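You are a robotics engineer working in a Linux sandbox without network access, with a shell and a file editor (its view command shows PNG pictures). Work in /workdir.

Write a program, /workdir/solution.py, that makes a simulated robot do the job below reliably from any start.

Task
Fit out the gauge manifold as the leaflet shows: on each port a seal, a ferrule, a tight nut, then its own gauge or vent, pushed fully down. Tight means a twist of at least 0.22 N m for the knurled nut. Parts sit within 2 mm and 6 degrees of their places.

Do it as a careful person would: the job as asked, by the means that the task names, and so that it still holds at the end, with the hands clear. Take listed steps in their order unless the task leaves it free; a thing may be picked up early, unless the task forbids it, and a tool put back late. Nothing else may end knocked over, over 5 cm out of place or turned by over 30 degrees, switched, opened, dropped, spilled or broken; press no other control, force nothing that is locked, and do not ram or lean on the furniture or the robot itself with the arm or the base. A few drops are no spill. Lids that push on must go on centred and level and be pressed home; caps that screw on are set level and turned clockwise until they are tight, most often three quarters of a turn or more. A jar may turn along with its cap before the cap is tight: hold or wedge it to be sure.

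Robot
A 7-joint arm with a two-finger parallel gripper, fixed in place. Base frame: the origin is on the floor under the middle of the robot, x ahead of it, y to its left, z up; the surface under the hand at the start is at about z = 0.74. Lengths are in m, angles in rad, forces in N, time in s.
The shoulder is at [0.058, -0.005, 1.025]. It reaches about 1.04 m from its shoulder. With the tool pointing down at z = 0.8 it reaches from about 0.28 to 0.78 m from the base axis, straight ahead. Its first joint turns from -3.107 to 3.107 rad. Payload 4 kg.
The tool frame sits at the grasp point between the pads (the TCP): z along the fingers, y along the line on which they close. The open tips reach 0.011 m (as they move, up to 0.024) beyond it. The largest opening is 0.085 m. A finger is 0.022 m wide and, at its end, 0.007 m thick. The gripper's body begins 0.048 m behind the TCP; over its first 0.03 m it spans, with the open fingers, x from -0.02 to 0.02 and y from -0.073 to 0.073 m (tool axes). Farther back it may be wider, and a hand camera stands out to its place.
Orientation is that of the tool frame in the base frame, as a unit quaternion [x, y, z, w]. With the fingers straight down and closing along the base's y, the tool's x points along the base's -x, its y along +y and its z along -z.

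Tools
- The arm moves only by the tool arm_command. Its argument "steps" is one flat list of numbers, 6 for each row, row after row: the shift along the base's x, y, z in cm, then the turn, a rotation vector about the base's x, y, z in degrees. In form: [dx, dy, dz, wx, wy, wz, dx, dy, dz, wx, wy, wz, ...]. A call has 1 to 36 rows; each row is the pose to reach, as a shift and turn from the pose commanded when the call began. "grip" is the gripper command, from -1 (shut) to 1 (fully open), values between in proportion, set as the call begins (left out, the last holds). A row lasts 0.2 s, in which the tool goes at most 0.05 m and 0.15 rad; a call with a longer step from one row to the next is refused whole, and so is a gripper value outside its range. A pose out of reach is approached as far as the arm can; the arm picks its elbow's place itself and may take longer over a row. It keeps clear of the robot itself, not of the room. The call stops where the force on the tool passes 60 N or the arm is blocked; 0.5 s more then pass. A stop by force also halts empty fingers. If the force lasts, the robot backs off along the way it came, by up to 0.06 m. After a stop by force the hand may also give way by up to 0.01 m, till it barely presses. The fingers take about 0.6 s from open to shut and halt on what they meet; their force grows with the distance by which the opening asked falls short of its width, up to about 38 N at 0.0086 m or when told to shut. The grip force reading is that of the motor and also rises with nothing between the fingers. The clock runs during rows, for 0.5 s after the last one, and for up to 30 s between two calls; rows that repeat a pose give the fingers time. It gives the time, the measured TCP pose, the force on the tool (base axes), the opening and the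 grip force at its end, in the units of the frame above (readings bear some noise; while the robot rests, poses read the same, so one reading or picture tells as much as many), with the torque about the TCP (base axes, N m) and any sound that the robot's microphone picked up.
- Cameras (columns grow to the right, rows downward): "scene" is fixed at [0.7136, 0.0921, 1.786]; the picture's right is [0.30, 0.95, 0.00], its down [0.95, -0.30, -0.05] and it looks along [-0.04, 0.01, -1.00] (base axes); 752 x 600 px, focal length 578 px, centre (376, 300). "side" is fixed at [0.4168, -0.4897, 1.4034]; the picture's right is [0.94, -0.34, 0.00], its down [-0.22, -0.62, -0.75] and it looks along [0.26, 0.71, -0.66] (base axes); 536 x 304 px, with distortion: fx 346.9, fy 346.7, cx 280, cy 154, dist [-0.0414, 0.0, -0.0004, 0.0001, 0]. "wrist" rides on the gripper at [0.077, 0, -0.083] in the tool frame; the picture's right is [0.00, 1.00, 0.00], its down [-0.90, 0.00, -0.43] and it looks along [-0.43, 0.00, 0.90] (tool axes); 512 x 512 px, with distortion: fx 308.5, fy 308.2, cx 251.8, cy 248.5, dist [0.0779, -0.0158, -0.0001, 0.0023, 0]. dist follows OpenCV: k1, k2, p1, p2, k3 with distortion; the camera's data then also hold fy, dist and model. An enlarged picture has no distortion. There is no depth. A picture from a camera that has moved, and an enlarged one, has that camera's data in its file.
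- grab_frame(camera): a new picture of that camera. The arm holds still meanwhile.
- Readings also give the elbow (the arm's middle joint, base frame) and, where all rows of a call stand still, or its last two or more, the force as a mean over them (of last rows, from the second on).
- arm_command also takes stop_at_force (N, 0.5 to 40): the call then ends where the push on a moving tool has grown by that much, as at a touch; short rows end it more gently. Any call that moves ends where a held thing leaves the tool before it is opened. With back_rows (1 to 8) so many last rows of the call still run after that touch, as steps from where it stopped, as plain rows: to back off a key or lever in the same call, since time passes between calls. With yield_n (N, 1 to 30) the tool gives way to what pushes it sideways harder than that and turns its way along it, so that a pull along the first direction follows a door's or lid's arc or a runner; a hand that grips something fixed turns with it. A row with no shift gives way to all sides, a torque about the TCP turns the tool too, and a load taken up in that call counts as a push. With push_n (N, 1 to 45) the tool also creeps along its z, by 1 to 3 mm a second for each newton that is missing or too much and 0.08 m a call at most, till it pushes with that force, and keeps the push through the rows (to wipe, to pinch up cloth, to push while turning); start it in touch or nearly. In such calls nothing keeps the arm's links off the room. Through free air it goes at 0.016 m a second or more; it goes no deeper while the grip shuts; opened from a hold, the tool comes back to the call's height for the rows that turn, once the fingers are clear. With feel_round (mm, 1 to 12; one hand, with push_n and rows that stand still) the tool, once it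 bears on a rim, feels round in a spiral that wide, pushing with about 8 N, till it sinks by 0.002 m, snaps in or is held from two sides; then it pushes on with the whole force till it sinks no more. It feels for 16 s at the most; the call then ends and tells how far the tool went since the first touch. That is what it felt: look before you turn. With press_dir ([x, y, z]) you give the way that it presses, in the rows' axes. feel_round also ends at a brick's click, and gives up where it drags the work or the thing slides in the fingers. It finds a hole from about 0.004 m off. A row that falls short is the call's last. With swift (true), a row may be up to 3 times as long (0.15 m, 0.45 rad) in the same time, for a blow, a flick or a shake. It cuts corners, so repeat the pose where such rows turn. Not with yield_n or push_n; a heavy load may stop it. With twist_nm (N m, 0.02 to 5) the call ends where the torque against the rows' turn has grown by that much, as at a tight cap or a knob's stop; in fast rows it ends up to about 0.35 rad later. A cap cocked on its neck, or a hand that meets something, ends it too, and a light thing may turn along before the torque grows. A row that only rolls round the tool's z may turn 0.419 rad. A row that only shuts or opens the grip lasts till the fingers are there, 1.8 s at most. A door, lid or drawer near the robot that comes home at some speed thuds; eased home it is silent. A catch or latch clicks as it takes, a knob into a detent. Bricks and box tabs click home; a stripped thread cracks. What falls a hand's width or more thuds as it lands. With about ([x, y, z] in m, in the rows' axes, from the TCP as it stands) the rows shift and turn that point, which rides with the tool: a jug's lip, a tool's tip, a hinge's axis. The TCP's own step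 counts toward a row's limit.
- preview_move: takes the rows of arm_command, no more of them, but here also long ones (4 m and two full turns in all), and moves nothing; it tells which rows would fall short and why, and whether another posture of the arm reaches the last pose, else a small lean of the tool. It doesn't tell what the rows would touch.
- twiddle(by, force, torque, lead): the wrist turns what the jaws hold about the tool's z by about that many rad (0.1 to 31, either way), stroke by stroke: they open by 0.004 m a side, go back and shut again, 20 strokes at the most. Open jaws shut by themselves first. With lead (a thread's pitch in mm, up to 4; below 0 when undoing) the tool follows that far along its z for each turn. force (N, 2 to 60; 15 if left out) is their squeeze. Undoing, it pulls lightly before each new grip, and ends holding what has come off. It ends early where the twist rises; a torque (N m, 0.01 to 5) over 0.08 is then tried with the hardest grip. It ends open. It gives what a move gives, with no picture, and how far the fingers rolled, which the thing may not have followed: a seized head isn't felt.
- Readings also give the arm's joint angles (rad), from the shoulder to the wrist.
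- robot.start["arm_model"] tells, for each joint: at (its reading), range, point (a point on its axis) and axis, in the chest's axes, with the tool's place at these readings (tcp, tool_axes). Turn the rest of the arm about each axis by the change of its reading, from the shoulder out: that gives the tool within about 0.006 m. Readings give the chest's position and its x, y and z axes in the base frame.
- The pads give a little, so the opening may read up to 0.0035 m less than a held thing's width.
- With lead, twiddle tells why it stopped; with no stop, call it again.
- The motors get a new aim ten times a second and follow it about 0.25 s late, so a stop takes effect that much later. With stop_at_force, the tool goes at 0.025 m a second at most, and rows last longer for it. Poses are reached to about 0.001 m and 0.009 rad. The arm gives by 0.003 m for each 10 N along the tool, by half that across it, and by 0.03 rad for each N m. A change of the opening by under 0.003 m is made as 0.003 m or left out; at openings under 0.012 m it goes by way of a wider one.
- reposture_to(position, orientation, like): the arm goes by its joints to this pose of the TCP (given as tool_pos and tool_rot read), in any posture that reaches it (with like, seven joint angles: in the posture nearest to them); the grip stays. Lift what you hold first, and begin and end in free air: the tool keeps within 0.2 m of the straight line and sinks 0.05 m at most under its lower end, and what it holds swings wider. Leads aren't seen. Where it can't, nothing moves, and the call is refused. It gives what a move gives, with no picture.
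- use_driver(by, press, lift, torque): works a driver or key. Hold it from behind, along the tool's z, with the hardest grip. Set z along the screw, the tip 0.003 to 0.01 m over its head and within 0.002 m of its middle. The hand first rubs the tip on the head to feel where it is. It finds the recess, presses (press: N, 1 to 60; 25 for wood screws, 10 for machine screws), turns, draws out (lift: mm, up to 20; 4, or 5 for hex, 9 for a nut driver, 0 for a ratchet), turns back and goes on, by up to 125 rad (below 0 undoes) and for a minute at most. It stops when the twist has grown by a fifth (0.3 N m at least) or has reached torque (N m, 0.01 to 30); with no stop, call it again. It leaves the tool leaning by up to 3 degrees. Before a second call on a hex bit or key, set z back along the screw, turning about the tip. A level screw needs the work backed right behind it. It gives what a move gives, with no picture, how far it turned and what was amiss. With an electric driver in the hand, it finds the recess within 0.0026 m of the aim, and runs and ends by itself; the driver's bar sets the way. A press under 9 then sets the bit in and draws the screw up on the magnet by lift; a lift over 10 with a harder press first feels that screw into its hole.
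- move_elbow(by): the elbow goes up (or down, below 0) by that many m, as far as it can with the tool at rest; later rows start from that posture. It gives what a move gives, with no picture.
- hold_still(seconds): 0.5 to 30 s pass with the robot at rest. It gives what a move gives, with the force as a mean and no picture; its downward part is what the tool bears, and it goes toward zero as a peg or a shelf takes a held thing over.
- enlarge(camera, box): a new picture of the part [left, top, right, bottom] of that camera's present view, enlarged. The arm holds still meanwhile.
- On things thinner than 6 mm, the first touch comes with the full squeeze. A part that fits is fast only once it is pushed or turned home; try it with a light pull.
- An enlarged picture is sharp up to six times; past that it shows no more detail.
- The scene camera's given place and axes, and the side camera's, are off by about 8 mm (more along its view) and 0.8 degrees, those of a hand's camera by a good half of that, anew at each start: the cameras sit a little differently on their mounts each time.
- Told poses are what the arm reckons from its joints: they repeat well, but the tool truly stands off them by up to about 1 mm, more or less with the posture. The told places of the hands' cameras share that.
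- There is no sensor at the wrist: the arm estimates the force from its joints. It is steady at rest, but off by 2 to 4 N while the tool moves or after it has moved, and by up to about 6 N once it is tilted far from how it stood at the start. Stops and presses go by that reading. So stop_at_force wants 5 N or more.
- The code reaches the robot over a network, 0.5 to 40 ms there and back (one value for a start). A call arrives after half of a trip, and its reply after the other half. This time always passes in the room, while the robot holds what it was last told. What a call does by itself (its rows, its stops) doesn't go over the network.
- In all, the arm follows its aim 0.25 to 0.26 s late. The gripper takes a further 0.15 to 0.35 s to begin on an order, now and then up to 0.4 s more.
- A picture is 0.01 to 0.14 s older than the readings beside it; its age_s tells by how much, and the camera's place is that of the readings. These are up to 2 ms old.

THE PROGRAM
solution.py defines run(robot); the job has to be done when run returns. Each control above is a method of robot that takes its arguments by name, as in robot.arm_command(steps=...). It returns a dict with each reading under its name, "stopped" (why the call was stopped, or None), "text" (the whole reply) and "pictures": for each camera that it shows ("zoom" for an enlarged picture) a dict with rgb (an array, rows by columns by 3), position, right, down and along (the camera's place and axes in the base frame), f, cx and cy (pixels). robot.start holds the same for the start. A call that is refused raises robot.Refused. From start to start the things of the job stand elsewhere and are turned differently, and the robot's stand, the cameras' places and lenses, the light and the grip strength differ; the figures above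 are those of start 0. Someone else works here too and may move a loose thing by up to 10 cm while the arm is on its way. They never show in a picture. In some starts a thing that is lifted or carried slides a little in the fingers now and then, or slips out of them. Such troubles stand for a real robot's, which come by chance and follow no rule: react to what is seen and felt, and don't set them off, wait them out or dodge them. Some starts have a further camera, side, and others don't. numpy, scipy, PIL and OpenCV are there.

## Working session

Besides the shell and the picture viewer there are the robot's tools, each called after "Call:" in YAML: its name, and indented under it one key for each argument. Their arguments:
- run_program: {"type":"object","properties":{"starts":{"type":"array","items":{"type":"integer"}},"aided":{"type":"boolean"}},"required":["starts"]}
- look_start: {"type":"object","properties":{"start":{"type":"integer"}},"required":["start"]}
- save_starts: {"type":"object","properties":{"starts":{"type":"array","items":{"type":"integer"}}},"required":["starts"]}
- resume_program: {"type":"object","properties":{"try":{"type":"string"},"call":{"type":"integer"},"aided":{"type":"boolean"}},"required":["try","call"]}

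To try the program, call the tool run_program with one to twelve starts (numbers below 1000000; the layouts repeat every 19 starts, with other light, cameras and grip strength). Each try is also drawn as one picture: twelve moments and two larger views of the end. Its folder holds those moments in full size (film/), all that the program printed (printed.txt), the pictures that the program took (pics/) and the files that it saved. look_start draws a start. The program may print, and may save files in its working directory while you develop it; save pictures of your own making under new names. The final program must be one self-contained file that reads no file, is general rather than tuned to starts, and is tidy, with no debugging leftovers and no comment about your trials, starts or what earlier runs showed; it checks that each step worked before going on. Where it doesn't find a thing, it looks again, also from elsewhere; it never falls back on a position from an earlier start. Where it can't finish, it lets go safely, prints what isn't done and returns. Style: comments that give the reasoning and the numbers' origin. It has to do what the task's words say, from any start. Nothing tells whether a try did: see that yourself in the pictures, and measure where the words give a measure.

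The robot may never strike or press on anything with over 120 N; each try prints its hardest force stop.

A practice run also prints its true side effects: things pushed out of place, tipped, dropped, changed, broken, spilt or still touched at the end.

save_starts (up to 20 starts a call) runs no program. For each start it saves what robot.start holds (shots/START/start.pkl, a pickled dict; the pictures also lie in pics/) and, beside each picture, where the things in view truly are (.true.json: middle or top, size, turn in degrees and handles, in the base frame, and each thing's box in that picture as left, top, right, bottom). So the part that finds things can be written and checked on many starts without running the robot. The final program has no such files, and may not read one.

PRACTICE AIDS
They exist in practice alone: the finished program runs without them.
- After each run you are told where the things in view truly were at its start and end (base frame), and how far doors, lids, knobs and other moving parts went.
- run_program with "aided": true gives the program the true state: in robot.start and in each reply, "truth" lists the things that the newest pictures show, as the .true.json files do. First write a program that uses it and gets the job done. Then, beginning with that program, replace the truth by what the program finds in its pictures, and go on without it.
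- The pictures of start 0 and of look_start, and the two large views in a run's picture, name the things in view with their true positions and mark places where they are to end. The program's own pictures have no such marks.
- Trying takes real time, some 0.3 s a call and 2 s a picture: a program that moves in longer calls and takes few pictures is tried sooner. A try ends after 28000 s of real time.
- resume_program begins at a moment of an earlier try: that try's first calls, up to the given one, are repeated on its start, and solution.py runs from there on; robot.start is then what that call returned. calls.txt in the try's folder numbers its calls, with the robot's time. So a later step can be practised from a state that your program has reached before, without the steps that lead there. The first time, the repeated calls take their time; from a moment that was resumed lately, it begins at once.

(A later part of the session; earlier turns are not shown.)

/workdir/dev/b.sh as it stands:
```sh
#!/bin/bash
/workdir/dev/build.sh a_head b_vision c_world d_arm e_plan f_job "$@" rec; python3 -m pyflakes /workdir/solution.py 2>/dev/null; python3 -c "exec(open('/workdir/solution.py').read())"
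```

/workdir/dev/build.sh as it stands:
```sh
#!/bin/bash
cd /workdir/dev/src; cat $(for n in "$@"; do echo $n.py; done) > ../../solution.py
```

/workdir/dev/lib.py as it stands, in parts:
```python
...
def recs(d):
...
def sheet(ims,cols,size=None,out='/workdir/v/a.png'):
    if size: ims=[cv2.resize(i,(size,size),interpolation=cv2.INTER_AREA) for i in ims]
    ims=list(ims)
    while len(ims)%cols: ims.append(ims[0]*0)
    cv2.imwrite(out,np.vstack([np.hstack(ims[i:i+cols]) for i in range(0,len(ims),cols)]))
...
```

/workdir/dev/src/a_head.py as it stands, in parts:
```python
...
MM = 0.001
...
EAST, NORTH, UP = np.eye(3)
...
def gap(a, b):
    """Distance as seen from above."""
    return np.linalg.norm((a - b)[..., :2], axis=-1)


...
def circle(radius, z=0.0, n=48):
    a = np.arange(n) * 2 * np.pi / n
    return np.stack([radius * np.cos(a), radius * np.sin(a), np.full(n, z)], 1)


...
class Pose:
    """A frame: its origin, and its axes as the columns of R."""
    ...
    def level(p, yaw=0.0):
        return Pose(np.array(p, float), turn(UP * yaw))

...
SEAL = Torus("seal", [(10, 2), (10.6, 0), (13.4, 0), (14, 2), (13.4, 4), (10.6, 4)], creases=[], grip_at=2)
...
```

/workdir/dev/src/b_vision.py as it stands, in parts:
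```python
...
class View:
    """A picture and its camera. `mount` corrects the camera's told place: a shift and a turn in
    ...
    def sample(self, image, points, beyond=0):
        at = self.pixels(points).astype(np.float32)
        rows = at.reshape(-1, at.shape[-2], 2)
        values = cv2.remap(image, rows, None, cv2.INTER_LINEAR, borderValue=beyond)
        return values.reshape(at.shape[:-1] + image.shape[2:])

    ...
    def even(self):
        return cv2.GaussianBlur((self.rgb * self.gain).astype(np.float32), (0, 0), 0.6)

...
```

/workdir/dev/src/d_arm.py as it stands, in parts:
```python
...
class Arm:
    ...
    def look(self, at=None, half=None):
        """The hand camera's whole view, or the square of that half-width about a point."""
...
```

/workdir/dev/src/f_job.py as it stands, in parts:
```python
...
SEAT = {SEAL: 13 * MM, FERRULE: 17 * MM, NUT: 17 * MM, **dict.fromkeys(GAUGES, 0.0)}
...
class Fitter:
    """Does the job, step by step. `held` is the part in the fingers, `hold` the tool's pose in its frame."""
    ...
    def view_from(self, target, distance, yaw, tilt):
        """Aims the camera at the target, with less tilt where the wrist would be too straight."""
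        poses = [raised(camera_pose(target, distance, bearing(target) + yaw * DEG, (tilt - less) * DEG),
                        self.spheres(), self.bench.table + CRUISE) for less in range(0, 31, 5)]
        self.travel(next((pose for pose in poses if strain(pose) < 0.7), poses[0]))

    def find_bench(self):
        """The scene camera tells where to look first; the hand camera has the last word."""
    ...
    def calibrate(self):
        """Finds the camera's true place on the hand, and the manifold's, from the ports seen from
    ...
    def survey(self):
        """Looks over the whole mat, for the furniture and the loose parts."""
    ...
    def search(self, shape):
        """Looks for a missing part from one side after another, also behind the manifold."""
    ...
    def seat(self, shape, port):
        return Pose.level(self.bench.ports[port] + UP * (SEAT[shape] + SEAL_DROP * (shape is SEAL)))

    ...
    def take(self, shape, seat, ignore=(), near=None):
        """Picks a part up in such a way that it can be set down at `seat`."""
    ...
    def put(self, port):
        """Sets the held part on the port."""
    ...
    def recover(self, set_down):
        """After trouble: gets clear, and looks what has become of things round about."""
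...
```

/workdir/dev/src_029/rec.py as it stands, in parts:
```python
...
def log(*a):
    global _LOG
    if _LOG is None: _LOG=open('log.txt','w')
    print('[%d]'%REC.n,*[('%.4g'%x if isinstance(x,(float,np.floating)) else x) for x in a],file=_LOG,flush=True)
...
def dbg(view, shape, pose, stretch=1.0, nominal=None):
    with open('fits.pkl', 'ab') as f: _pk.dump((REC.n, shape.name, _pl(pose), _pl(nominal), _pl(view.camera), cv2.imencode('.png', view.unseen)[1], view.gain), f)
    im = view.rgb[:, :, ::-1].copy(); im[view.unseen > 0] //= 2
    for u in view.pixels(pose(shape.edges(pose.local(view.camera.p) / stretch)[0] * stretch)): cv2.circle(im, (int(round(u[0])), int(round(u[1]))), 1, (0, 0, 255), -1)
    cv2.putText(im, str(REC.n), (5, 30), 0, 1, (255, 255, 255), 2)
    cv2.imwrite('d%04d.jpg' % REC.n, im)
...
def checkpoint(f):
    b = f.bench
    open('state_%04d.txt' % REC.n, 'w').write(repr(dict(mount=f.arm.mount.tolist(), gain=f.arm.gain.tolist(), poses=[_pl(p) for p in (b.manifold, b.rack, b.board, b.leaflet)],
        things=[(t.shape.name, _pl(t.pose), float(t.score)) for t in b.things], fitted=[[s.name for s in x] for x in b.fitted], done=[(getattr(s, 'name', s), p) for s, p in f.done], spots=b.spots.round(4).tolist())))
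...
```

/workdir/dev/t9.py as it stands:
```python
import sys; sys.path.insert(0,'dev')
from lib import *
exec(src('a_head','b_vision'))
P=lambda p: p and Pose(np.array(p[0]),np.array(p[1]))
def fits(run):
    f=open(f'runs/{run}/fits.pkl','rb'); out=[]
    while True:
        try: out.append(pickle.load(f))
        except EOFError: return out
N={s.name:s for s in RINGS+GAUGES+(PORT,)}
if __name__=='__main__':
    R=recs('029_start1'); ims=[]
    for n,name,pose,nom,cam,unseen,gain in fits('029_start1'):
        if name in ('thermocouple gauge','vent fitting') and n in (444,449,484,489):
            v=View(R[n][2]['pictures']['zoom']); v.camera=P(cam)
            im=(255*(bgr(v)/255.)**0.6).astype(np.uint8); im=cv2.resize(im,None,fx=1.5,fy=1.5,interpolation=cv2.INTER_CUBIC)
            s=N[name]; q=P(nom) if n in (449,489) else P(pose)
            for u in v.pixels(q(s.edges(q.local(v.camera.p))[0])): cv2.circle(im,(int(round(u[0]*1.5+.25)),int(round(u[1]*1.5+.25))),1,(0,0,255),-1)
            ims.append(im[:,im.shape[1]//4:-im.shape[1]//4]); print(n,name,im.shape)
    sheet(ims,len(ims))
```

```bash
cd /workdir; cat > dev/src/x8.py <<'E'
def run(robot):
    global OFFSET
    f = Fitter(robot); arm = f.arm
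    rng = np.random.default_rng(int(robot.start['pictures']['scene']['rgb'].sum()))
    f.find_bench(); any(f.calibrate() for _ in range(3)); f.survey(); bench = f.bench
    for port, size in zip(range(4), rng.permutation([0.5, 1.0, 1.5, 2.0])):
        OFFSET = np.array([[1, 0, 0], [-1, 0, 0], [0, 1, 0], [0, -1, 0]])[rng.integers(4)] * size * MM
        log('=====', 'seal', port); checkpoint(f)
        for tries in range(3):
            try:
                f.take(SEAL, f.seat(SEAL, port), [port]); f.put(port); break
            except Trouble as t:
                log('TROUBLE', t); f.recover(False)
        home = Pose.level(bench.ports[port] + UP * SEAT[SEAL])
        f.view_from(home(UP * 0.004), 0.19, 0, 20); view = arm.look(home(UP * 0.004), 0.04); dbg(view, SEAL, home, 1.0, home)
        log('DROP', OFFSET * 1000, [(t['centre'][2], t['tilt']) for t in REC.last.get('truth') or [] if 'seal' in t['name'] and gap(np.array(t['centre']), home.p) < 0.02])
    checkpoint(f)
E
dev/b.sh x8
```

```text
(no output)
```

Call:
run_program:
  starts: [19,20,21,22,23,24,25,26,27,28]
  aided: true

```text
start 19: the program ran to its end; ended at 149 s after 95 calls; force stops 0; side effects: none; picture: runs/031_start19/film.png
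truly, at the start (base frame, m): rubber seal middle [0.741, -0.128, 0.757], turned -98.0 degrees; brass ferrule middle [0.728, 0.135, 0.745], turned 113.0 degrees; thermal gauge middle [0.585, 0.206, 0.794], turned 79.0 degrees; rubber seal middle [0.749, -0.069, 0.757], turned -98.0 degrees; brass ferrule middle [0.511, 0.061, 0.745], turned -15.0 degrees; thermocouple gauge middle [0.634, 0.291, 0.793], turned 178.0 degrees; rubber seal middle [0.682, -0.12, 0.757], turned -98.0 degrees; brass ferrule middle [0.571, 0.437, 0.745], turned 134.0 degrees; cold cathode gauge middle [0.795, 0.562, 0.795], turned -150.0 degrees; rubber seal middle [0.69, -0.061, 0.757], turned -98.0 degrees; brass ferrule middle [0.554, 0.274, 0.745], turned 85.0 degrees; vent fitting middle [0.812, 0.394, 0.786], turned 4.0 degrees; knurled nut middle [0.581, 0.083, 0.749], turned 25.0 degrees; knurled nut middle [0.777, 0.028, 0.749], turned -146.0 degrees; knurled nut middle [0.786, 0.149, 0.749], turned -101.0 degrees; knurled nut middle [0.575, -0.137, 0.749], turned -13.0 degrees
truly, at the end (base frame, m): rubber seal middle [0.685, 0.199, 0.811], turned -84.0 degrees; brass ferrule middle [0.728, 0.135, 0.745], turned 113.0 degrees; thermal gauge middle [0.585, 0.206, 0.794], turned 79.0 degrees; rubber seal middle [0.685, 0.04, 0.811], turned -91.0 degrees; brass ferrule middle [0.511, 0.061, 0.745], turned -15.0 degrees; thermocouple gauge middle [0.634, 0.291, 0.793], turned 178.0 degrees; rubber seal middle [0.685, 0.12, 0.811], turned -96.0 degrees; brass ferrule middle [0.571, 0.437, 0.745], turned 134.0 degrees; cold cathode gauge middle [0.795, 0.562, 0.795], turned -150.0 degrees; rubber seal middle [0.685, 0.28, 0.811], turned -26.0 degrees; brass ferrule middle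 [0.554, 0.274, 0.745], turned 85.0 degrees; vent fitting middle [0.812, 0.394, 0.786], turned 4.0 degrees; knurled nut middle [0.581, 0.083, 0.749], turned 25.0 degrees; knurled nut middle [0.777, 0.028, 0.749], turned -146.0 degrees; knurled nut middle [0.786, 0.149, 0.749], turned -101.0 degrees; knurled nut middle [0.575, -0.137, 0.749], turned -13.0 degrees
calls 95 wall 188

start 20: the program ran to its end; ended at 155 s after 95 calls; force stops 0; side effects: none; picture: runs/031_start20/film.png
truly, at the start (base frame, m): rubber seal middle [0.644, -0.123, 0.757], turned -124.0 degrees; brass ferrule middle [0.633, 0.076, 0.745], turned -145.0 degrees; thermal gauge middle [0.671, 0.284, 0.794], turned 43.0 degrees; rubber seal middle [0.678, -0.073, 0.757], turned -124.0 degrees; brass ferrule middle [0.687, 0.142, 0.745], turned -100.0 degrees; thermocouple gauge middle [0.766, 0.567, 0.793], turned 91.0 degrees; rubber seal middle [0.595, -0.089, 0.757], turned -124.0 degrees; brass ferrule middle [0.452, 0.607, 0.745], turned 88.0 degrees; cold cathode gauge middle [0.625, 0.462, 0.795], turned -105.0 degrees; rubber seal middle [0.629, -0.039, 0.757], turned -124.0 degrees; brass ferrule middle [0.418, 0.119, 0.745], turned -125.0 degrees; vent fitting middle [0.402, 0.415, 0.786], turned 146.0 degrees; knurled nut middle [0.474, 0.449, 0.749], turned -63.0 degrees; knurled nut middle [0.496, 0.269, 0.749], turned -69.0 degrees; knurled nut middle [0.459, -0.074, 0.749], turned -170.0 degrees; knurled nut middle [0.423, 0.013, 0.749], turned 77.0 degrees
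truly, at the end (base frame, m): rubber seal middle [0.585, 0.379, 0.811], turned -68.0 degrees; brass ferrule middle [0.633, 0.076, 0.745], turned -145.0 degrees; thermal gauge middle [0.671, 0.284, 0.794], turned 43.0 degrees; rubber seal middle [0.585, 0.3, 0.811], turned -79.0 degrees; brass ferrule middle [0.687, 0.142, 0.745], turned -100.0 degrees; thermocouple gauge middle [0.766, 0.567, 0.793], turned 91.0 degrees; rubber seal middle [0.585, 0.22, 0.811], turned -81.0 degrees; brass ferrule middle [0.452, 0.607, 0.745], turned 88.0 degrees; cold cathode gauge middle [0.625, 0.462, 0.795], turned -105.0 degrees; rubber seal middle [0.587, 0.144, 0.815], turned 15.0 degrees; brass ferrule middle [0.418, 0.119, 0.745], turned -125.0 degrees; vent fitting middle [0.402, 0.415, 0.786], turned 146.0 degrees; knurled nut middle [0.474, 0.449, 0.749], turned -63.0 degrees; knurled nut middle [0.496, 0.269, 0.749], turned -69.0 degrees; knurled nut middle [0.459, -0.074, 0.749], turned -170.0 degrees; knurled nut middle [0.423, 0.013, 0.749], turned 77.0 degrees
calls 95 wall 187

start 21: the program ran to its end; ended at 151 s after 95 calls; force stops 0; side effects: none; picture: runs/031_start21/film.png
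truly, at the start (base frame, m): rubber seal middle [0.702, -0.128, 0.757], turned -98.0 degrees; brass ferrule middle [0.422, 0.264, 0.745], turned 147.0 degrees; thermal gauge middle [0.691, 0.646, 0.794], turned 3.0 degrees; rubber seal middle [0.711, -0.069, 0.757], turned -98.0 degrees; brass ferrule middle [0.572, -0.065, 0.745], turned 161.0 degrees; thermocouple gauge middle [0.518, 0.265, 0.793], turned 33.0 degrees; rubber seal middle [0.643, -0.12, 0.757], turned -98.0 degrees; brass ferrule middle [0.468, 0.203, 0.745], turned 25.0 degrees; cold cathode gauge middle [0.809, 0.632, 0.795], turned 105.0 degrees; rubber seal middle [0.651, -0.06, 0.757], turned -98.0 degrees; brass ferrule middle [0.553, 0.412, 0.745], turned 172.0 degrees; vent fitting middle [0.542, 0.216, 0.754], turned 111.0 degrees; knurled nut middle [0.58, 0.026, 0.749], turned 101.0 degrees; knurled nut middle [0.726, 0.014, 0.749], turned 23.0 degrees; knurled nut middle [0.495, 0.12, 0.749], turned 173.0 degrees; knurled nut middle [0.542, -0.195, 0.749], turned 93.0 degrees
truly, at the end (base frame, m): rubber seal middle [0.635, 0.33, 0.811], turned -79.0 degrees; brass ferrule middle [0.422, 0.264, 0.745], turned 147.0 degrees; thermal gauge middle [0.691, 0.646, 0.794], turned 3.0 degrees; rubber seal middle [0.635, 0.17, 0.811], turned -91.0 degrees; brass ferrule middle [0.572, -0.065, 0.745], turned 161.0 degrees; thermocouple gauge middle [0.518, 0.265, 0.793], turned 33.0 degrees; rubber seal middle [0.635, 0.25, 0.811], turned -82.0 degrees; brass ferrule middle [0.468, 0.203, 0.745], turned 25.0 degrees; cold cathode gauge middle [0.809, 0.632, 0.795], turned 105.0 degrees; rubber seal middle [0.635, 0.09, 0.811], turned -86.0 degrees; brass ferrule middle [0.553, 0.412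, 0.745], turned 172.0 degrees; vent fitting middle [0.542, 0.216, 0.754], turned 111.0 degrees; knurled nut middle [0.58, 0.026, 0.749], turned 101.0 degrees; knurled nut middle [0.726, 0.014, 0.749], turned 23.0 degrees; knurled nut middle [0.495, 0.12, 0.749], turned 173.0 degrees; knurled nut middle [0.542, -0.195, 0.749], turned 93.0 degrees
calls 95 wall 189

start 22: the program ran to its end; ended at 146 s after 95 calls; force stops 0; side effects: none; picture: runs/031_start22/film.png
truly, at the start (base frame, m): rubber seal middle [0.357, -0.569, 0.757], turned -114.0 degrees; brass ferrule middle [0.44, -0.596, 0.745], turned -49.0 degrees; thermal gauge middle [0.844, -0.1, 0.794], turned 40.0 degrees; rubber seal middle [0.381, -0.514, 0.757], turned -114.0 degrees; brass ferrule middle [0.663, -0.26, 0.745], turned -14.0 degrees; thermocouple gauge middle [0.506, -0.257, 0.793], turned -128.0 degrees; rubber seal middle [0.302, -0.544, 0.757], turned -114.0 degrees; brass ferrule middle [0.503, -0.17, 0.745], turned 84.0 degrees; cold cathode gauge middle [0.614, -0.118, 0.795], turned -138.0 degrees; rubber seal middle [0.326, -0.489, 0.757], turned -114.0 degrees; brass ferrule middle [0.677, 0.014, 0.745], turned 135.0 degrees; vent fitting middle [0.6, -0.395, 0.786], turned -26.0 degrees; knurled nut middle [0.475, -0.321, 0.749], turned 120.0 degrees; knurled nut middle [0.403, -0.253, 0.749], turned -31.0 degrees; knurled nut middle [0.344, -0.369, 0.749], turned 110.0 degrees; knurled nut middle [0.256, -0.398, 0.749], turned -4.0 degrees
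truly, at the end (base frame, m): rubber seal middle [0.499, -0.399, 0.811], turned -117.0 degrees; brass ferrule middle [0.44, -0.596, 0.745], turned -49.0 degrees; thermal gauge middle [0.844, -0.1, 0.794], turned 40.0 degrees; rubber seal middle [0.612, -0.287, 0.811], turned -28.0 degrees; brass ferrule middle [0.663, -0.26, 0.745], turned -14.0 degrees; thermocouple gauge middle [0.506, -0.257, 0.793], turned -128.0 degrees; rubber seal middle [0.555, -0.343, 0.811], turned -118.0 degrees; brass ferrule middle [0.503, -0.17, 0.745], turned 84.0 degrees; cold cathode gauge middle [0.614, -0.118, 0.795], turned -138.0 degrees; rubber seal middle [0.442, -0.456, 0.811], turned -126.0 degrees; brass ferrule middle [0.677, 0.014, 0.745], turned 135.0 degrees; vent fitting middle [0.6, -0.395, 0.786], turned -26.0 degrees; knurled nut middle [0.475, -0.321, 0.749], turned 120.0 degrees; knurled nut middle [0.403, -0.253, 0.749], turned -31.0 degrees; knurled nut middle [0.344, -0.369, 0.749], turned 110.0 degrees; knurled nut middle [0.256, -0.398, 0.749], turned -4.0 degrees
calls 95 wall 187

start 23: the program ran to its end; ended at 144 s after 95 calls; force stops 0; side effects: none; picture: runs/031_start23/film.png
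truly, at the start (base frame, m): rubber seal middle [0.579, -0.179, 0.757], turned -79.0 degrees; brass ferrule middle [0.411, 0.183, 0.745], turned 1.0 degrees; thermal gauge middle [0.39, 0.252, 0.794], turned -89.0 degrees; rubber seal middle [0.568, -0.12, 0.757], turned -79.0 degrees; brass ferrule middle [0.688, 0.05, 0.745], turned -10.0 degrees; thermocouple gauge middle [0.471, 0.528, 0.793], turned 74.0 degrees; rubber seal middle [0.52, -0.19, 0.757], turned -79.0 degrees; brass ferrule middle [0.354, 0.002, 0.745], turned -81.0 degrees; cold cathode gauge middle [0.56, 0.429, 0.795], turned 167.0 degrees; rubber seal middle [0.509, -0.131, 0.757], turned -79.0 degrees; brass ferrule middle [0.436, 0.056, 0.745], turned -11.0 degrees; vent fitting middle [0.491, 0.051, 0.786], turned -114.0 degrees; knurled nut middle [0.424, -0.111, 0.749], turned -78.0 degrees; knurled nut middle [0.682, -0.07, 0.749], turned -85.0 degrees; knurled nut middle [0.489, 0.174, 0.749], turned 139.0 degrees; knurled nut middle [0.479, -0.036, 0.749], turned -76.0 degrees
truly, at the end (base frame, m): rubber seal middle [0.585, 0.07, 0.811], turned -81.0 degrees; brass ferrule middle [0.411, 0.183, 0.745], turned 1.0 degrees; thermal gauge middle [0.39, 0.252, 0.794], turned -89.0 degrees; rubber seal middle [0.585, 0.23, 0.811], turned -93.0 degrees; brass ferrule middle [0.688, 0.05, 0.745], turned -10.0 degrees; thermocouple gauge middle [0.471, 0.528, 0.793], turned 74.0 degrees; rubber seal middle [0.585, 0.15, 0.811], turned -76.0 degrees; brass ferrule middle [0.354, 0.002, 0.745], turned -81.0 degrees; cold cathode gauge middle [0.56, 0.429, 0.795], turned 167.0 degrees; rubber seal middle [0.585, -0.01, 0.811], turned -69.0 degrees; brass ferrule middle [0.436, 0.056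, 0.745], turned -11.0 degrees; vent fitting middle [0.491, 0.051, 0.786], turned -114.0 degrees; knurled nut middle [0.424, -0.111, 0.749], turned -78.0 degrees; knurled nut middle [0.682, -0.07, 0.749], turned -85.0 degrees; knurled nut middle [0.489, 0.174, 0.749], turned 139.0 degrees; knurled nut middle [0.479, -0.036, 0.749], turned -76.0 degrees
calls 95 wall 191

start 24: the program ran to its end; ended at 150 s after 95 calls; force stops 0; side effects: none; picture: runs/031_start24/film.png
truly, at the start (base frame, m): rubber seal middle [0.684, -0.02, 0.757], turned -67.0 degrees; brass ferrule middle [0.518, 0.404, 0.745], turned -134.0 degrees; thermal gauge middle [0.5, 0.313, 0.794], turned -74.0 degrees; rubber seal middle [0.661, 0.035, 0.757], turned -67.0 degrees; brass ferrule middle [0.674, 0.223, 0.745], turned -33.0 degrees; thermocouple gauge middle [0.731, 0.253, 0.793], turned -19.0 degrees; rubber seal middle [0.629, -0.044, 0.757], turned -67.0 degrees; brass ferrule middle [0.61, 0.686, 0.745], turned 123.0 degrees; cold cathode gauge middle [0.484, 0.513, 0.795], turned -116.0 degrees; rubber seal middle [0.605, 0.011, 0.757], turned -67.0 degrees; brass ferrule middle [0.755, 0.587, 0.745], turned -171.0 degrees; vent fitting middle [0.421, 0.324, 0.786], turned 111.0 degrees; knurled nut middle [0.686, 0.116, 0.749], turned -146.0 degrees; knurled nut middle [0.517, -0.073, 0.749], turned 29.0 degrees; knurled nut middle [0.477, 0.194, 0.749], turned -145.0 degrees; knurled nut middle [0.692, -0.133, 0.749], turned 149.0 degrees
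truly, at the end (base frame, m): rubber seal middle [0.635, 0.219, 0.811], turned -60.0 degrees; brass ferrule middle [0.518, 0.404, 0.745], turned -134.0 degrees; thermal gauge middle [0.5, 0.313, 0.794], turned -74.0 degrees; rubber seal middle [0.635, 0.38, 0.811], turned -6.0 degrees; brass ferrule middle [0.674, 0.223, 0.745], turned -33.0 degrees; thermocouple gauge middle [0.731, 0.253, 0.793], turned -19.0 degrees; rubber seal middle [0.635, 0.3, 0.811], turned -62.0 degrees; brass ferrule middle [0.61, 0.686, 0.745], turned 123.0 degrees; cold cathode gauge middle [0.484, 0.513, 0.795], turned -116.0 degrees; rubber seal middle [0.635, 0.14, 0.811], turned -68.0 degrees; brass ferrule middle [0.755, 0.587, 0.745], turned -171.0 degrees; vent fitting middle [0.421, 0.324, 0.786], turned 111.0 degrees; knurled nut middle [0.686, 0.116, 0.749], turned -146.0 degrees; knurled nut middle [0.517, -0.073, 0.749], turned 29.0 degrees; knurled nut middle [0.477, 0.194, 0.749], turned -145.0 degrees; knurled nut middle [0.692, -0.133, 0.749], turned 149.0 degrees
calls 95 wall 189

start 25: the program ran to its end; ended at 149 s after 95 calls; force stops 0; side effects: none; picture: runs/031_start25/film.png
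truly, at the start (base frame, m): rubber seal middle [0.689, -0.144, 0.757], turned -88.0 degrees; brass ferrule middle [0.441, 0.326, 0.745], turned -93.0 degrees; thermal gauge middle [0.497, 0.139, 0.794], turned -160.0 degrees; rubber seal middle [0.687, -0.084, 0.757], turned -88.0 degrees; brass ferrule middle [0.529, 0.355, 0.745], turned 4.0 degrees; thermocouple gauge middle [0.457, 0.38, 0.793], turned 127.0 degrees; rubber seal middle [0.629, -0.146, 0.757], turned -88.0 degrees; brass ferrule middle [0.583, 0.217, 0.745], turned 151.0 degrees; cold cathode gauge middle [0.832, 0.526, 0.795], turned 167.0 degrees; rubber seal middle [0.627, -0.086, 0.757], turned -88.0 degrees; brass ferrule middle [0.724, 0.374, 0.745], turned 67.0 degrees; vent fitting middle [0.479, 0.223, 0.786], turned -152.0 degrees; knurled nut middle [0.725, 0.162, 0.749], turned -108.0 degrees; knurled nut middle [0.526, -0.117, 0.749], turned 66.0 degrees; knurled nut middle [0.581, 0.033, 0.749], turned -144.0 degrees; knurled nut middle [0.673, -0.013, 0.749], turned 13.0 degrees
truly, at the end (base frame, m): rubber seal middle [0.635, 0.33, 0.811], turned -61.0 degrees; brass ferrule middle [0.441, 0.326, 0.745], turned -93.0 degrees; thermal gauge middle [0.497, 0.139, 0.794], turned -160.0 degrees; rubber seal middle [0.635, 0.17, 0.811], turned -89.0 degrees; brass ferrule middle [0.529, 0.355, 0.745], turned 4.0 degrees; thermocouple gauge middle [0.457, 0.38, 0.793], turned 127.0 degrees; rubber seal middle [0.635, 0.25, 0.811], turned -77.0 degrees; brass ferrule middle [0.583, 0.217, 0.745], turned 151.0 degrees; cold cathode gauge middle [0.832, 0.526, 0.795], turned 167.0 degrees; rubber seal middle [0.635, 0.09, 0.811], turned -90.0 degrees; brass ferrule middle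 [0.724, 0.374, 0.745], turned 67.0 degrees; vent fitting middle [0.479, 0.223, 0.786], turned -152.0 degrees; knurled nut middle [0.725, 0.162, 0.749], turned -108.0 degrees; knurled nut middle [0.526, -0.117, 0.749], turned 66.0 degrees; knurled nut middle [0.581, 0.033, 0.749], turned -144.0 degrees; knurled nut middle [0.673, -0.013, 0.749], turned 13.0 degrees
calls 95 wall 186

start 26: the program ran to its end; ended at 152 s after 95 calls; force stops 0; side effects: none; picture: runs/031_start26/film.png
truly, at the start (base frame, m): rubber seal middle [0.65, -0.107, 0.757], turned -114.0 degrees; brass ferrule middle [0.715, 0.207, 0.745], turned 180.0 degrees; thermal gauge middle [0.686, 0.384, 0.794], turned 75.0 degrees; rubber seal middle [0.675, -0.052, 0.757], turned -114.0 degrees; brass ferrule middle [0.518, 0.18, 0.745], turned 27.0 degrees; thermocouple gauge middle [0.787, 0.623, 0.793], turned -18.0 degrees; rubber seal middle [0.595, -0.082, 0.757], turned -114.0 degrees; brass ferrule middle [0.512, 0.375, 0.745], turned 62.0 degrees; cold cathode gauge middle [0.533, 0.541, 0.795], turned -112.0 degrees; rubber seal middle [0.62, -0.028, 0.757], turned -114.0 degrees; brass ferrule middle [0.449, 0.408, 0.745], turned 38.0 degrees; vent fitting middle [0.603, 0.693, 0.786], turned -112.0 degrees; knurled nut middle [0.463, 0.29, 0.749], turned 151.0 degrees; knurled nut middle [0.506, -0.116, 0.749], turned 151.0 degrees; knurled nut middle [0.56, 0.24, 0.749], turned 19.0 degrees; knurled nut middle [0.474, 0.094, 0.749], turned -164.0 degrees
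truly, at the end (base frame, m): rubber seal middle [0.635, 0.38, 0.811], turned -59.0 degrees; brass ferrule middle [0.715, 0.207, 0.745], turned 180.0 degrees; thermal gauge middle [0.686, 0.384, 0.794], turned 75.0 degrees; rubber seal middle [0.635, 0.22, 0.811], turned -87.0 degrees; brass ferrule middle [0.518, 0.18, 0.745], turned 27.0 degrees; thermocouple gauge middle [0.787, 0.623, 0.793], turned -18.0 degrees; rubber seal middle [0.635, 0.3, 0.811], turned -77.0 degrees; brass ferrule middle [0.512, 0.375, 0.745], turned 62.0 degrees; cold cathode gauge middle [0.533, 0.541, 0.795], turned -112.0 degrees; rubber seal middle [0.635, 0.14, 0.811], turned -89.0 degrees; brass ferrule middle [0.449, 0.408, 0.745], turned 38.0 degrees; vent fitting middle [0.603, 0.693, 0.786], turned -112.0 degrees; knurled nut middle [0.463, 0.29, 0.749], turned 151.0 degrees; knurled nut middle [0.506, -0.116, 0.749], turned 151.0 degrees; knurled nut middle [0.56, 0.24, 0.749], turned 19.0 degrees; knurled nut middle [0.474, 0.094, 0.749], turned -164.0 degrees
calls 95 wall 185

start 27: the program ran to its end; ended at 162 s after 103 calls; force stops 0; side effects: none; picture: runs/031_start27/film.png
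truly, at the start (base frame, m): rubber seal middle [0.303, -0.507, 0.757], turned -164.0 degrees; brass ferrule middle [0.618, -0.319, 0.745], turned 78.0 degrees; thermal gauge middle [0.44, -0.12, 0.794], turned -170.0 degrees; rubber seal middle [0.361, -0.491, 0.757], turned -164.0 degrees; brass ferrule middle [0.603, 0.015, 0.745], turned 28.0 degrees; thermocouple gauge middle [0.726, -0.164, 0.793], turned -10.0 degrees; rubber seal middle [0.287, -0.45, 0.757], turned -164.0 degrees; brass ferrule middle [0.695, -0.283, 0.745], turned -15.0 degrees; cold cathode gauge middle [0.701, 0.109, 0.795], turned 66.0 degrees; rubber seal middle [0.344, -0.433, 0.757], turned -164.0 degrees; brass ferrule middle [0.863, 0.033, 0.745], turned 115.0 degrees; vent fitting middle [0.645, 0.05, 0.786], turned -56.0 degrees; knurled nut middle [0.515, -0.049, 0.749], turned -58.0 degrees; knurled nut middle [0.516, -0.438, 0.749], turned 34.0 degrees; knurled nut middle [0.248, -0.285, 0.749], turned 166.0 degrees; knurled nut middle [0.512, -0.237, 0.749], turned -92.0 degrees
truly, at the end (base frame, m): brass ferrule middle [0.618, -0.319, 0.745], turned 78.0 degrees; thermal gauge middle [0.44, -0.12, 0.794], turned -170.0 degrees; rubber seal middle [0.534, -0.293, 0.811], turned -138.0 degrees; brass ferrule middle [0.603, 0.015, 0.745], turned 28.0 degrees; thermocouple gauge middle [0.726, -0.164, 0.793], turned -10.0 degrees; rubber seal middle [0.591, -0.237, 0.811], turned -130.0 degrees; brass ferrule middle [0.695, -0.283, 0.745], turned -15.0 degrees; cold cathode gauge middle [0.701, 0.109, 0.795], turned 66.0 degrees; brass ferrule middle [0.863, 0.033, 0.745], turned 115.0 degrees; vent fitting middle [0.645, 0.05, 0.786], turned -56.0 degrees; knurled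 nut middle [0.515, -0.049, 0.749], turned -58.0 degrees; knurled nut middle [0.516, -0.438, 0.749], turned 34.0 degrees; knurled nut middle [0.248, -0.285, 0.749], turned 166.0 degrees; knurled nut middle [0.512, -0.237, 0.749], turned -92.0 degrees; gauge holder middle [0.781, -0.06, 0.754], turned -135.0 degrees; leaflet middle [0.693, -0.51, 0.873], turned -128.0 degrees
calls 103 wall 188

start 28: the program ran to its end; ended at 150 s after 95 calls; force stops 0; side effects: none; picture: runs/031_start28/film.png
truly, at the start (base frame, m): rubber seal middle [0.732, -0.23, 0.757], turned -77.0 degrees; brass ferrule middle [0.6, 0.011, 0.745], turned -89.0 degrees; thermal gauge middle [0.693, 0.35, 0.794], turned -173.0 degrees; rubber seal middle [0.719, -0.171, 0.757], turned -77.0 degrees; brass ferrule middle [0.754, 0.297, 0.745], turned 123.0 degrees; thermocouple gauge middle [0.493, 0.288, 0.793], turned -170.0 degrees; rubber seal middle [0.674, -0.243, 0.757], turned -77.0 degrees; brass ferrule middle [0.768, 0.156, 0.745], turned -41.0 degrees; cold cathode gauge middle [0.869, 0.441, 0.795], turned -90.0 degrees; rubber seal middle [0.66, -0.185, 0.757], turned -77.0 degrees; brass ferrule middle [0.631, 0.287, 0.745], turned -85.0 degrees; vent fitting middle [0.599, 0.372, 0.786], turned 10.0 degrees; knurled nut middle [0.546, 0.016, 0.749], turned 11.0 degrees; knurled nut middle [0.507, -0.142, 0.749], turned 40.0 degrees; knurled nut middle [0.562, -0.058, 0.749], turned 20.0 degrees; knurled nut middle [0.755, -0.064, 0.749], turned -35.0 degrees
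truly, at the end (base frame, m): rubber seal middle [0.685, 0.15, 0.811], turned -81.0 degrees; brass ferrule middle [0.6, 0.011, 0.745], turned -89.0 degrees; thermal gauge middle [0.693, 0.35, 0.794], turned -173.0 degrees; rubber seal middle [0.685, -0.011, 0.811], turned -81.0 degrees; brass ferrule middle [0.754, 0.297, 0.745], turned 123.0 degrees; thermocouple gauge middle [0.493, 0.288, 0.793], turned -170.0 degrees; rubber seal middle [0.685, 0.23, 0.811], turned -84.0 degrees; brass ferrule middle [0.768, 0.156, 0.745], turned -41.0 degrees; cold cathode gauge middle [0.869, 0.441, 0.795], turned -90.0 degrees; rubber seal middle [0.685, 0.07, 0.811], turned -79.0 degrees; brass ferrule middle [0.631, 0.287, 0.745], turned -85.0 degrees; vent fitting middle [0.599, 0.372, 0.786], turned 10.0 degrees; knurled nut middle [0.546, 0.016, 0.749], turned 11.0 degrees; knurled nut middle [0.507, -0.142, 0.749], turned 40.0 degrees; knurled nut middle [0.562, -0.058, 0.749], turned 20.0 degrees; knurled nut middle [0.755, -0.064, 0.749], turned -35.0 degrees
calls 95 wall 188
```

```bash
cd /workdir; cat runs/031_*/log.txt | grep DROP | sed -E 's/^\[[0-9]+\] DROP//; s/ +/ /g' | sort | uniq -c; grep -h -E "TROUBLE|STOP" runs/031_*/log.txt | cut -c1-200; grep -h "\] cal" runs/031_*/log.txt | cut -c1-100; grep -h "hold seal" runs/031_*/log.txt | awk '{print $6,$7,$8,$9,$10}' | sed -n '1~4p'
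```

```text
      4  [ 0. -0.5 0. ] [(0.811, 0)]
      6  [ 0. -1. 0.] [(0.811, 0)]
      3  [ 0. -1.5 0. ] [(0.811, 0)]
      2  [ 0. -2. 0.] [(0.811, 0)]
      1  [-0.5 0. 0. ] [(0.811, 0)]
      1  [-1. 0. 0.] [(0.811, 0)]
      1  [-1.5 0. 0. ] [(0.811, 0)]
      2  [-2. 0. 0.] [(0.811, 0)]
      1  [0. 0.5 0. ] [(0.811, 0)]
      1  [0. 1. 0.] [(0.811, 0)]
      3  [0. 1.5 0. ] [(0.811, 0)]
      1  [0. 1.5 0. ] []
      2  [0. 2. 0.] [(0.811, 0)]
      4  [0.5 0. 0. ] [(0.811, 0)]
      2  [1. 0. 0.] [(0.811, 0)]
      2  [1.5 0. 0. ] [(0.811, 0)]
      3  [2. 0. 0.] [(0.811, 0)]
      1  [2. 0. 0.] [(0.815, 42)]
[86] STOP [-173.2904 -262.7363   -8.0967] 15 [-1.1   0.8  -0.52  1.26  0.4   1.18 -0.5 ] [-0.84  0.74  0.    1.27  0.    1.13 -0.22] [-1.3, 0.5, 0.3] stopped in row 6: the held thing left the tool; th
[86] TROUBLE stopped in row 6: the held thing left the tool; the commanded pose is now the measured one
[89] TROUBLE there is no room to take the seal
[97] TROUBLE the fingers missed the seal
[20] cal [  -2.27    0.88  -16.06   -2.9    -4.11   -0.89  685.32  159.99  739.79 1571.62] miss [ 0.
[20] cal [   0.94    4.38    2.29    2.93   -4.19   13.84  585.42  258.65  739.87 1568.2 ] miss [-0.
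[20] cal [  -1.62   -1.64    0.52    4.63    3.31   -5.95  636.    210.49  740.04 1574.24] miss [-0.
[20] cal [   3.05    0.97   -9.84    2.07    1.77   -7.13  525.93 -371.62  739.99  785.84] miss [-0.
[20] cal [   1.34    1.66   -6.21    6.7     5.49   -7.82  585.37  109.5   739.3  1572.51] miss [-0.
[20] cal [   2.87    1.54    1.82    6.62   -7.49   -7.4   635.27  260.9   740.06 1572.99] miss [-0.
[20] cal [  -2.73    3.15    3.12    0.27   -0.92   -5.71  634.83  209.69  740.2  1570.14] miss [-0.
[20] cal [   3.99    1.8    -4.06    7.91    3.1     7.52  634.22  259.82  740.16 1571.55] miss [-0.
[20] cal [   1.61   -1.01   -6.97   -8.81    6.11   -0.15  561.4  -265.55  740.37  784.26] miss [-0.
[20] cal [   3.13   -5.05    2.08   -6.85    0.69   -3.01  685.16  109.91  740.21 1571.44] miss [-0.
[ 0.02 -0.25 -0. ]
[ 0.14 0.22 -0. ]
[ 0.45 -0.75 -0. ]
[-0.04 0.88 0. ] 3.408
[0.14 0.35 0. ] 4.076
[-0.14 -0.53 -0. ] 4.244
[1.11 0.59 0. ] 4.136
[-0.34 0.15 0. ] 4.354
[-0.31 0.84 -0. ] 4.815
[0.26 0.15 0. ] 4.495
```

```bash
cd /workdir; awk '/===== seal 3/{p=1} p' runs/031_start27/log.txt | cut -c1-260; python3 - <<'E'
import sys; sys.path.insert(0,'dev')
from lib import *
R=recs('031_start27'); ims=[]
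for i in range(83,len(R)):
    n,kw,o=R[i]
    if n=='enlarge':
        print(i,[(t['centre'],t['tilt']) for t in o['truth'] if 'seal' in t['name'] and t['centre'][2]<0.8]); im=o['pictures']['zoom']['rgb'][:,:,::-1].copy(); cv2.putText(im,str(i),(5,30),0,1,(0,0,255),2); ims.append(im)
sheet(ims,3,440)
E
```

```text
[78] ===== seal 3
[78] plan seal [ 0.3026 -0.5074  0.7574] tilt 0 higher 0 room 12.77 21.77 cost 0.2055
[79] travel 0.125 err [-0.0217 -0.291   0.2369] q [-1.38  0.79 -0.48  1.29  0.37  1.15 -0.43] [-1.12  0.73  0.    1.3   0.    1.11 -0.17]
[80] things thermal(0.440 -0.121 0.82) nut(0.511 -0.237 1.50) vent fi(0.644 0.049 0.91) cold ca_LYING(0.723 0.152 0.53) thermoc(0.725 -0.164 0.75) nut(0.513 -0.049 1.50) ferrule(0.617 -0.318 1.21) ferrule(0.862 0.031 1.20) ferrule(0.603 0.013 1.20) ferrule(0.6
[80] plan seal [ 0.3026 -0.5087  0.7574] tilt 0 higher 0 room 12.77 21.77 cost 0.04361
[82] measure seal [ 0.3022 -0.5075  0.7554] [-0.375   1.1406  0.    ] 3.121 
[83] descend [0.2533 0.0183 0.0369] [0.7 2.2 3.1] 
[84] grip 0.0132 19.1 [0.5 1.5 3.4]
[86] STOP [-173.2904 -262.7363   -8.0967] 15 [-1.1   0.8  -0.52  1.26  0.4   1.18 -0.5 ] [-0.84  0.74  0.    1.27  0.    1.13 -0.22] [-1.3, 0.5, 0.3] stopped in row 6: the held thing left the tool; the commanded pose is 
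[86] TROUBLE stopped in row 6: the held thing left the tool; the commanded pose is now the measured one
[88] travel 0.125 err [-0.0632 -0.0689  0.2994] q [-1.26  0.46 -0.61  1.68  0.45  0.74 -0.37] [-0.84  0.38  0.    1.7   0.    0.67 -0.  ]
[89] things thermal(0.440 -0.121 0.82) vent fi(0.644 0.049 0.91) cold ca_LYING(0.723 0.152 0.53) thermoc(0.725 -0.164 0.75) nut(0.513 -0.049 1.50) ferrule(0.862 0.031 1.20) ferrule(0.603 0.013 1.20) ferrule(0.694 -0.282 1.11) nut(0.514 -0.438 1.50) nut(0.251 -
[89] TROUBLE there is no room to take the seal
[90] travel 0.125 err [-0.2657 -0.4711 -0.6006] q [-1.28  0.42 -0.62  1.74  0.43  0.71 -0.37] [-0.84  0.34  0.    1.76  0.    0.65 -0.  ]
[91] things thermal(0.440 -0.121 0.82) vent fi(0.644 0.049 0.91) cold ca_LYING(0.723 0.152 0.53) thermoc(0.725 -0.164 0.75) nut(0.513 -0.049 1.50) ferrule(0.862 0.031 1.20) ferrule(0.603 0.013 1.20) ferrule(0.694 -0.282 1.11) nut(0.515 -0.438 1.50) nut(0.510 -
[91] plan seal [ 0.4223 -0.4076  0.7424] tilt -10 higher 0 room 0.8481 20.15 cost 3.208
[92] travel 0.125 err [ 0.1689  0.2549 -0.4117] q [-1.12  0.75 -0.3   1.31  0.04  1.14 -1.39] [-0.96  0.73  0.    1.32 -0.19  1.15 -1.23]
[93] things thermal(0.440 -0.121 0.82) vent fi(0.644 0.049 0.91) cold ca_LYING(0.723 0.152 0.53) thermoc(0.725 -0.164 0.75) nut(0.513 -0.049 1.50) ferrule(0.862 0.031 1.20) ferrule(0.603 0.013 1.20) ferrule(0.694 -0.282 1.11) nut(0.250 -0.284 1.20) ferrule(0.6
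[93] plan seal [ 0.4223 -0.4076  0.7424] tilt -10 higher 0 room 0.8481 20.15 cost 3.125
[95] measure seal [ 0.4213 -0.4079  0.7404] [-1.0625 -0.2656  0.    ] 1.666 
[96] descend [ 0.2153 -0.13    1.0883] [0.2 1.7 4.4] 
[97] grip 0.004 0 [0.9 1.3 5.5]
[97] TROUBLE the fingers missed the seal
[100] travel 0.125 err [-0.1436  0.1966 -0.7006] q [-1.3   0.41 -0.6   1.75  0.4   0.69 -0.35] [-0.86  0.34  0.    1.77 -0.    0.65  0.  ]
[101] things thermal(0.440 -0.121 0.82) vent fi(0.644 0.049 0.91) cold ca_LYING(0.723 0.152 0.53) thermoc(0.725 -0.164 0.75) nut(0.513 -0.049 1.50) ferrule(0.862 0.031 1.20) ferrule(0.603 0.013 1.20) ferrule(0.694 -0.282 1.11) nut(0.515 -0.438 1.50) nut(0.511 
[102] travel 0.125 err [ 0.479   0.6699 -0.5062] q [-0.68  0.67 -0.62  1.62  0.65  0.68 -0.52] [-0.3   0.58  0.    1.63 -0.    0.58  0.  ]
[103] DROP [0.  1.5 0. ] []
89 [([0.422, -0.408, 0.742], 0)]
91 [([0.422, -0.408, 0.742], 0)]
93 [([0.422, -0.408, 0.742], 0)]
95 [([0.422, -0.408, 0.742], 0)]
101 [([0.423, -0.408, 0.753], 90)]
103 [([0.423, -0.408, 0.753], 90)]
```

View /workdir/v/a.png

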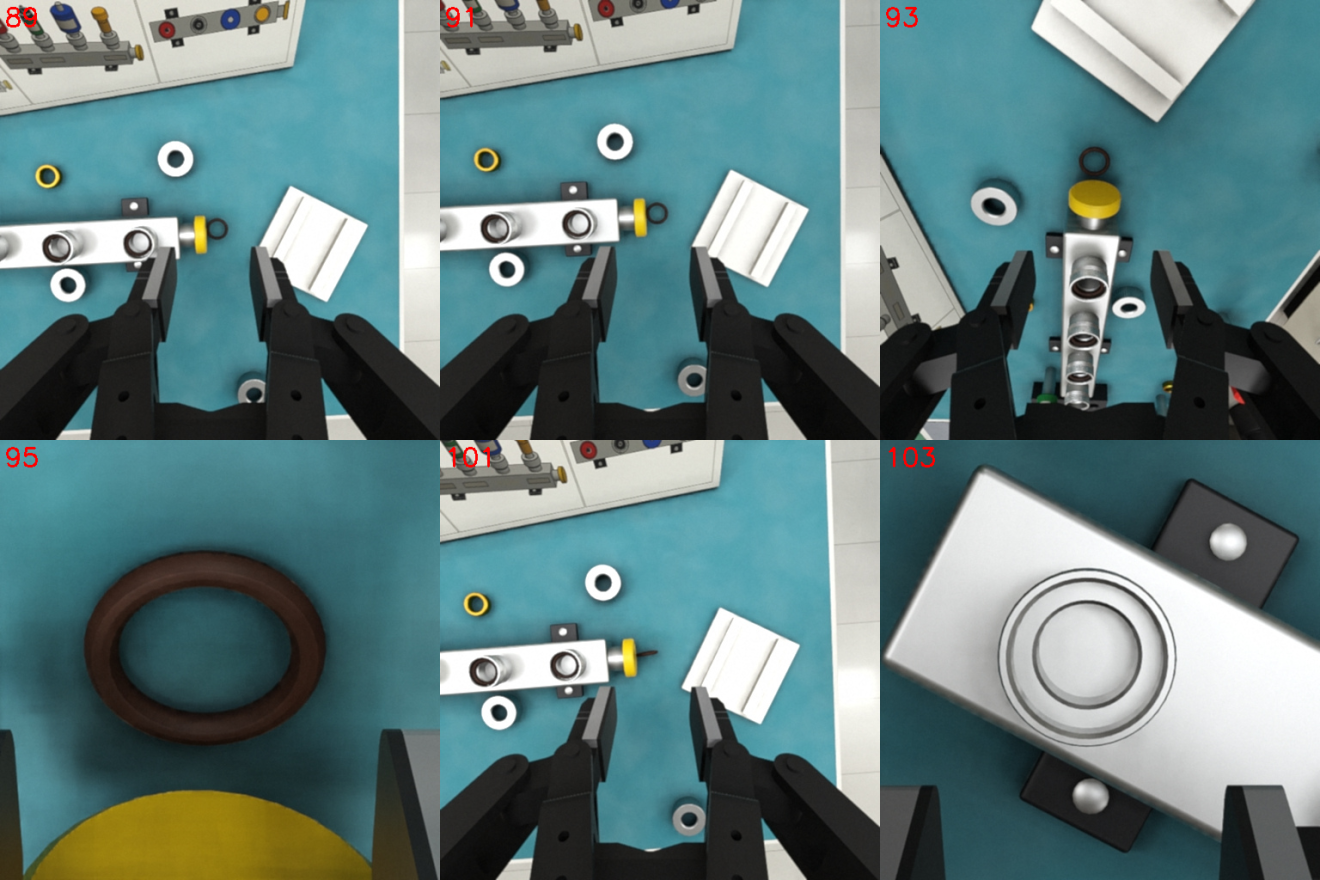

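```bash
cd /workdir; cat > dev/t11.py <<'E'
import sys; sys.path.insert(0,'dev')
from t9 import *
import re
out=[]
for run in sorted(glob.glob('runs/031_*')):
    run=run[5:]; R=recs(run); L=open(f'runs/{run}/log.txt').read(); row=[]
    for n,nm,pose,nom,cam,unseen,gain in fits(run):
        m=re.search(r'\[%d\] DROP (.*)'%n,L)
        if not m: continue
        v=View(R[n][2]['pictures']['zoom'],gain=gain); v.camera=P(cam); home=P(nom)
        g=v.even[...,1]; mid=home(UP*2*MM)
        light=np.median(v.sample(g,mid+circle(15.6*MM,5*MM)))
        core=v.sample(g,mid+circle(12*MM))/light; hole=v.sample(g,mid+circle(7.5*MM))/light; inner=v.sample(g,mid+circle(8.7*MM))/light
        row.append('%3.0f core %.2f-%.2f hole %.2f %.2f%s'%(light,core.min(),core.max(),hole.min(),inner.min(),'' if '0.811' in m.group(1) else ' <<'))
    print(run[9:],' | '.join(row))
E
python3 dev/t11.py
```

```text
19 214 core 0.10-0.17 hole 0.82 0.65 | 205 core 0.13-0.17 hole 0.83 0.69 | 176 core 0.09-0.15 hole 0.80 0.70 | 182 core 0.08-0.15 hole 0.82 0.70
20 196 core 0.06-1.05 hole 0.04 0.05 << | 262 core 0.10-0.15 hole 0.79 0.50 | 239 core 0.08-0.13 hole 0.82 0.62 | 203 core 0.08-0.14 hole 0.83 0.67
21 155 core 0.02-0.20 hole 1.04 0.07 | 225 core 0.06-0.16 hole 0.73 0.47 | 206 core 0.09-0.14 hole 0.76 0.59 | 226 core 0.06-0.16 hole 0.73 0.62
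22 259 core 0.12-0.20 hole 0.88 0.66 | 231 core 0.11-0.19 hole 0.88 0.70 | 227 core 0.13-0.17 hole 0.88 0.74 | 251 core 0.13-0.16 hole 0.85 0.73
23 179 core 0.03-0.20 hole 0.95 0.55 | 185 core 0.03-0.20 hole 0.90 0.44 | 147 core 0.13-0.23 hole 1.09 0.83 | 172 core 0.11-0.19 hole 0.92 0.76
24 216 core 0.07-0.15 hole 0.75 0.46 | 192 core 0.02-0.17 hole 0.96 0.63 | 206 core 0.08-0.13 hole 0.84 0.67 | 224 core 0.08-0.14 hole 0.81 0.62
25 229 core 0.10-0.14 hole 0.83 0.63 | 248 core 0.10-0.15 hole 0.86 0.66 | 247 core 0.08-0.13 hole 0.82 0.66 | 246 core 0.08-0.14 hole 0.82 0.63
26 242 core 0.09-0.17 hole 0.84 0.68 | 219 core 0.11-0.16 hole 0.83 0.60 | 228 core 0.11-0.16 hole 0.79 0.62 | 197 core 0.08-0.14 hole 0.82 0.66
27 213 core 0.08-0.14 hole 0.86 0.61 | 240 core 0.11-0.16 hole 0.81 0.67 | 226 core 0.09-0.17 hole 0.74 0.64 | 179 core 0.89-1.10 hole 0.88 0.72 <<
28 173 core 0.11-0.18 hole 0.88 0.65 | 178 core 0.10-0.20 hole 0.79 0.63 | 183 core 0.11-0.21 hole 0.75 0.62 | 174 core 0.09-0.15 hole 0.77 0.70
```

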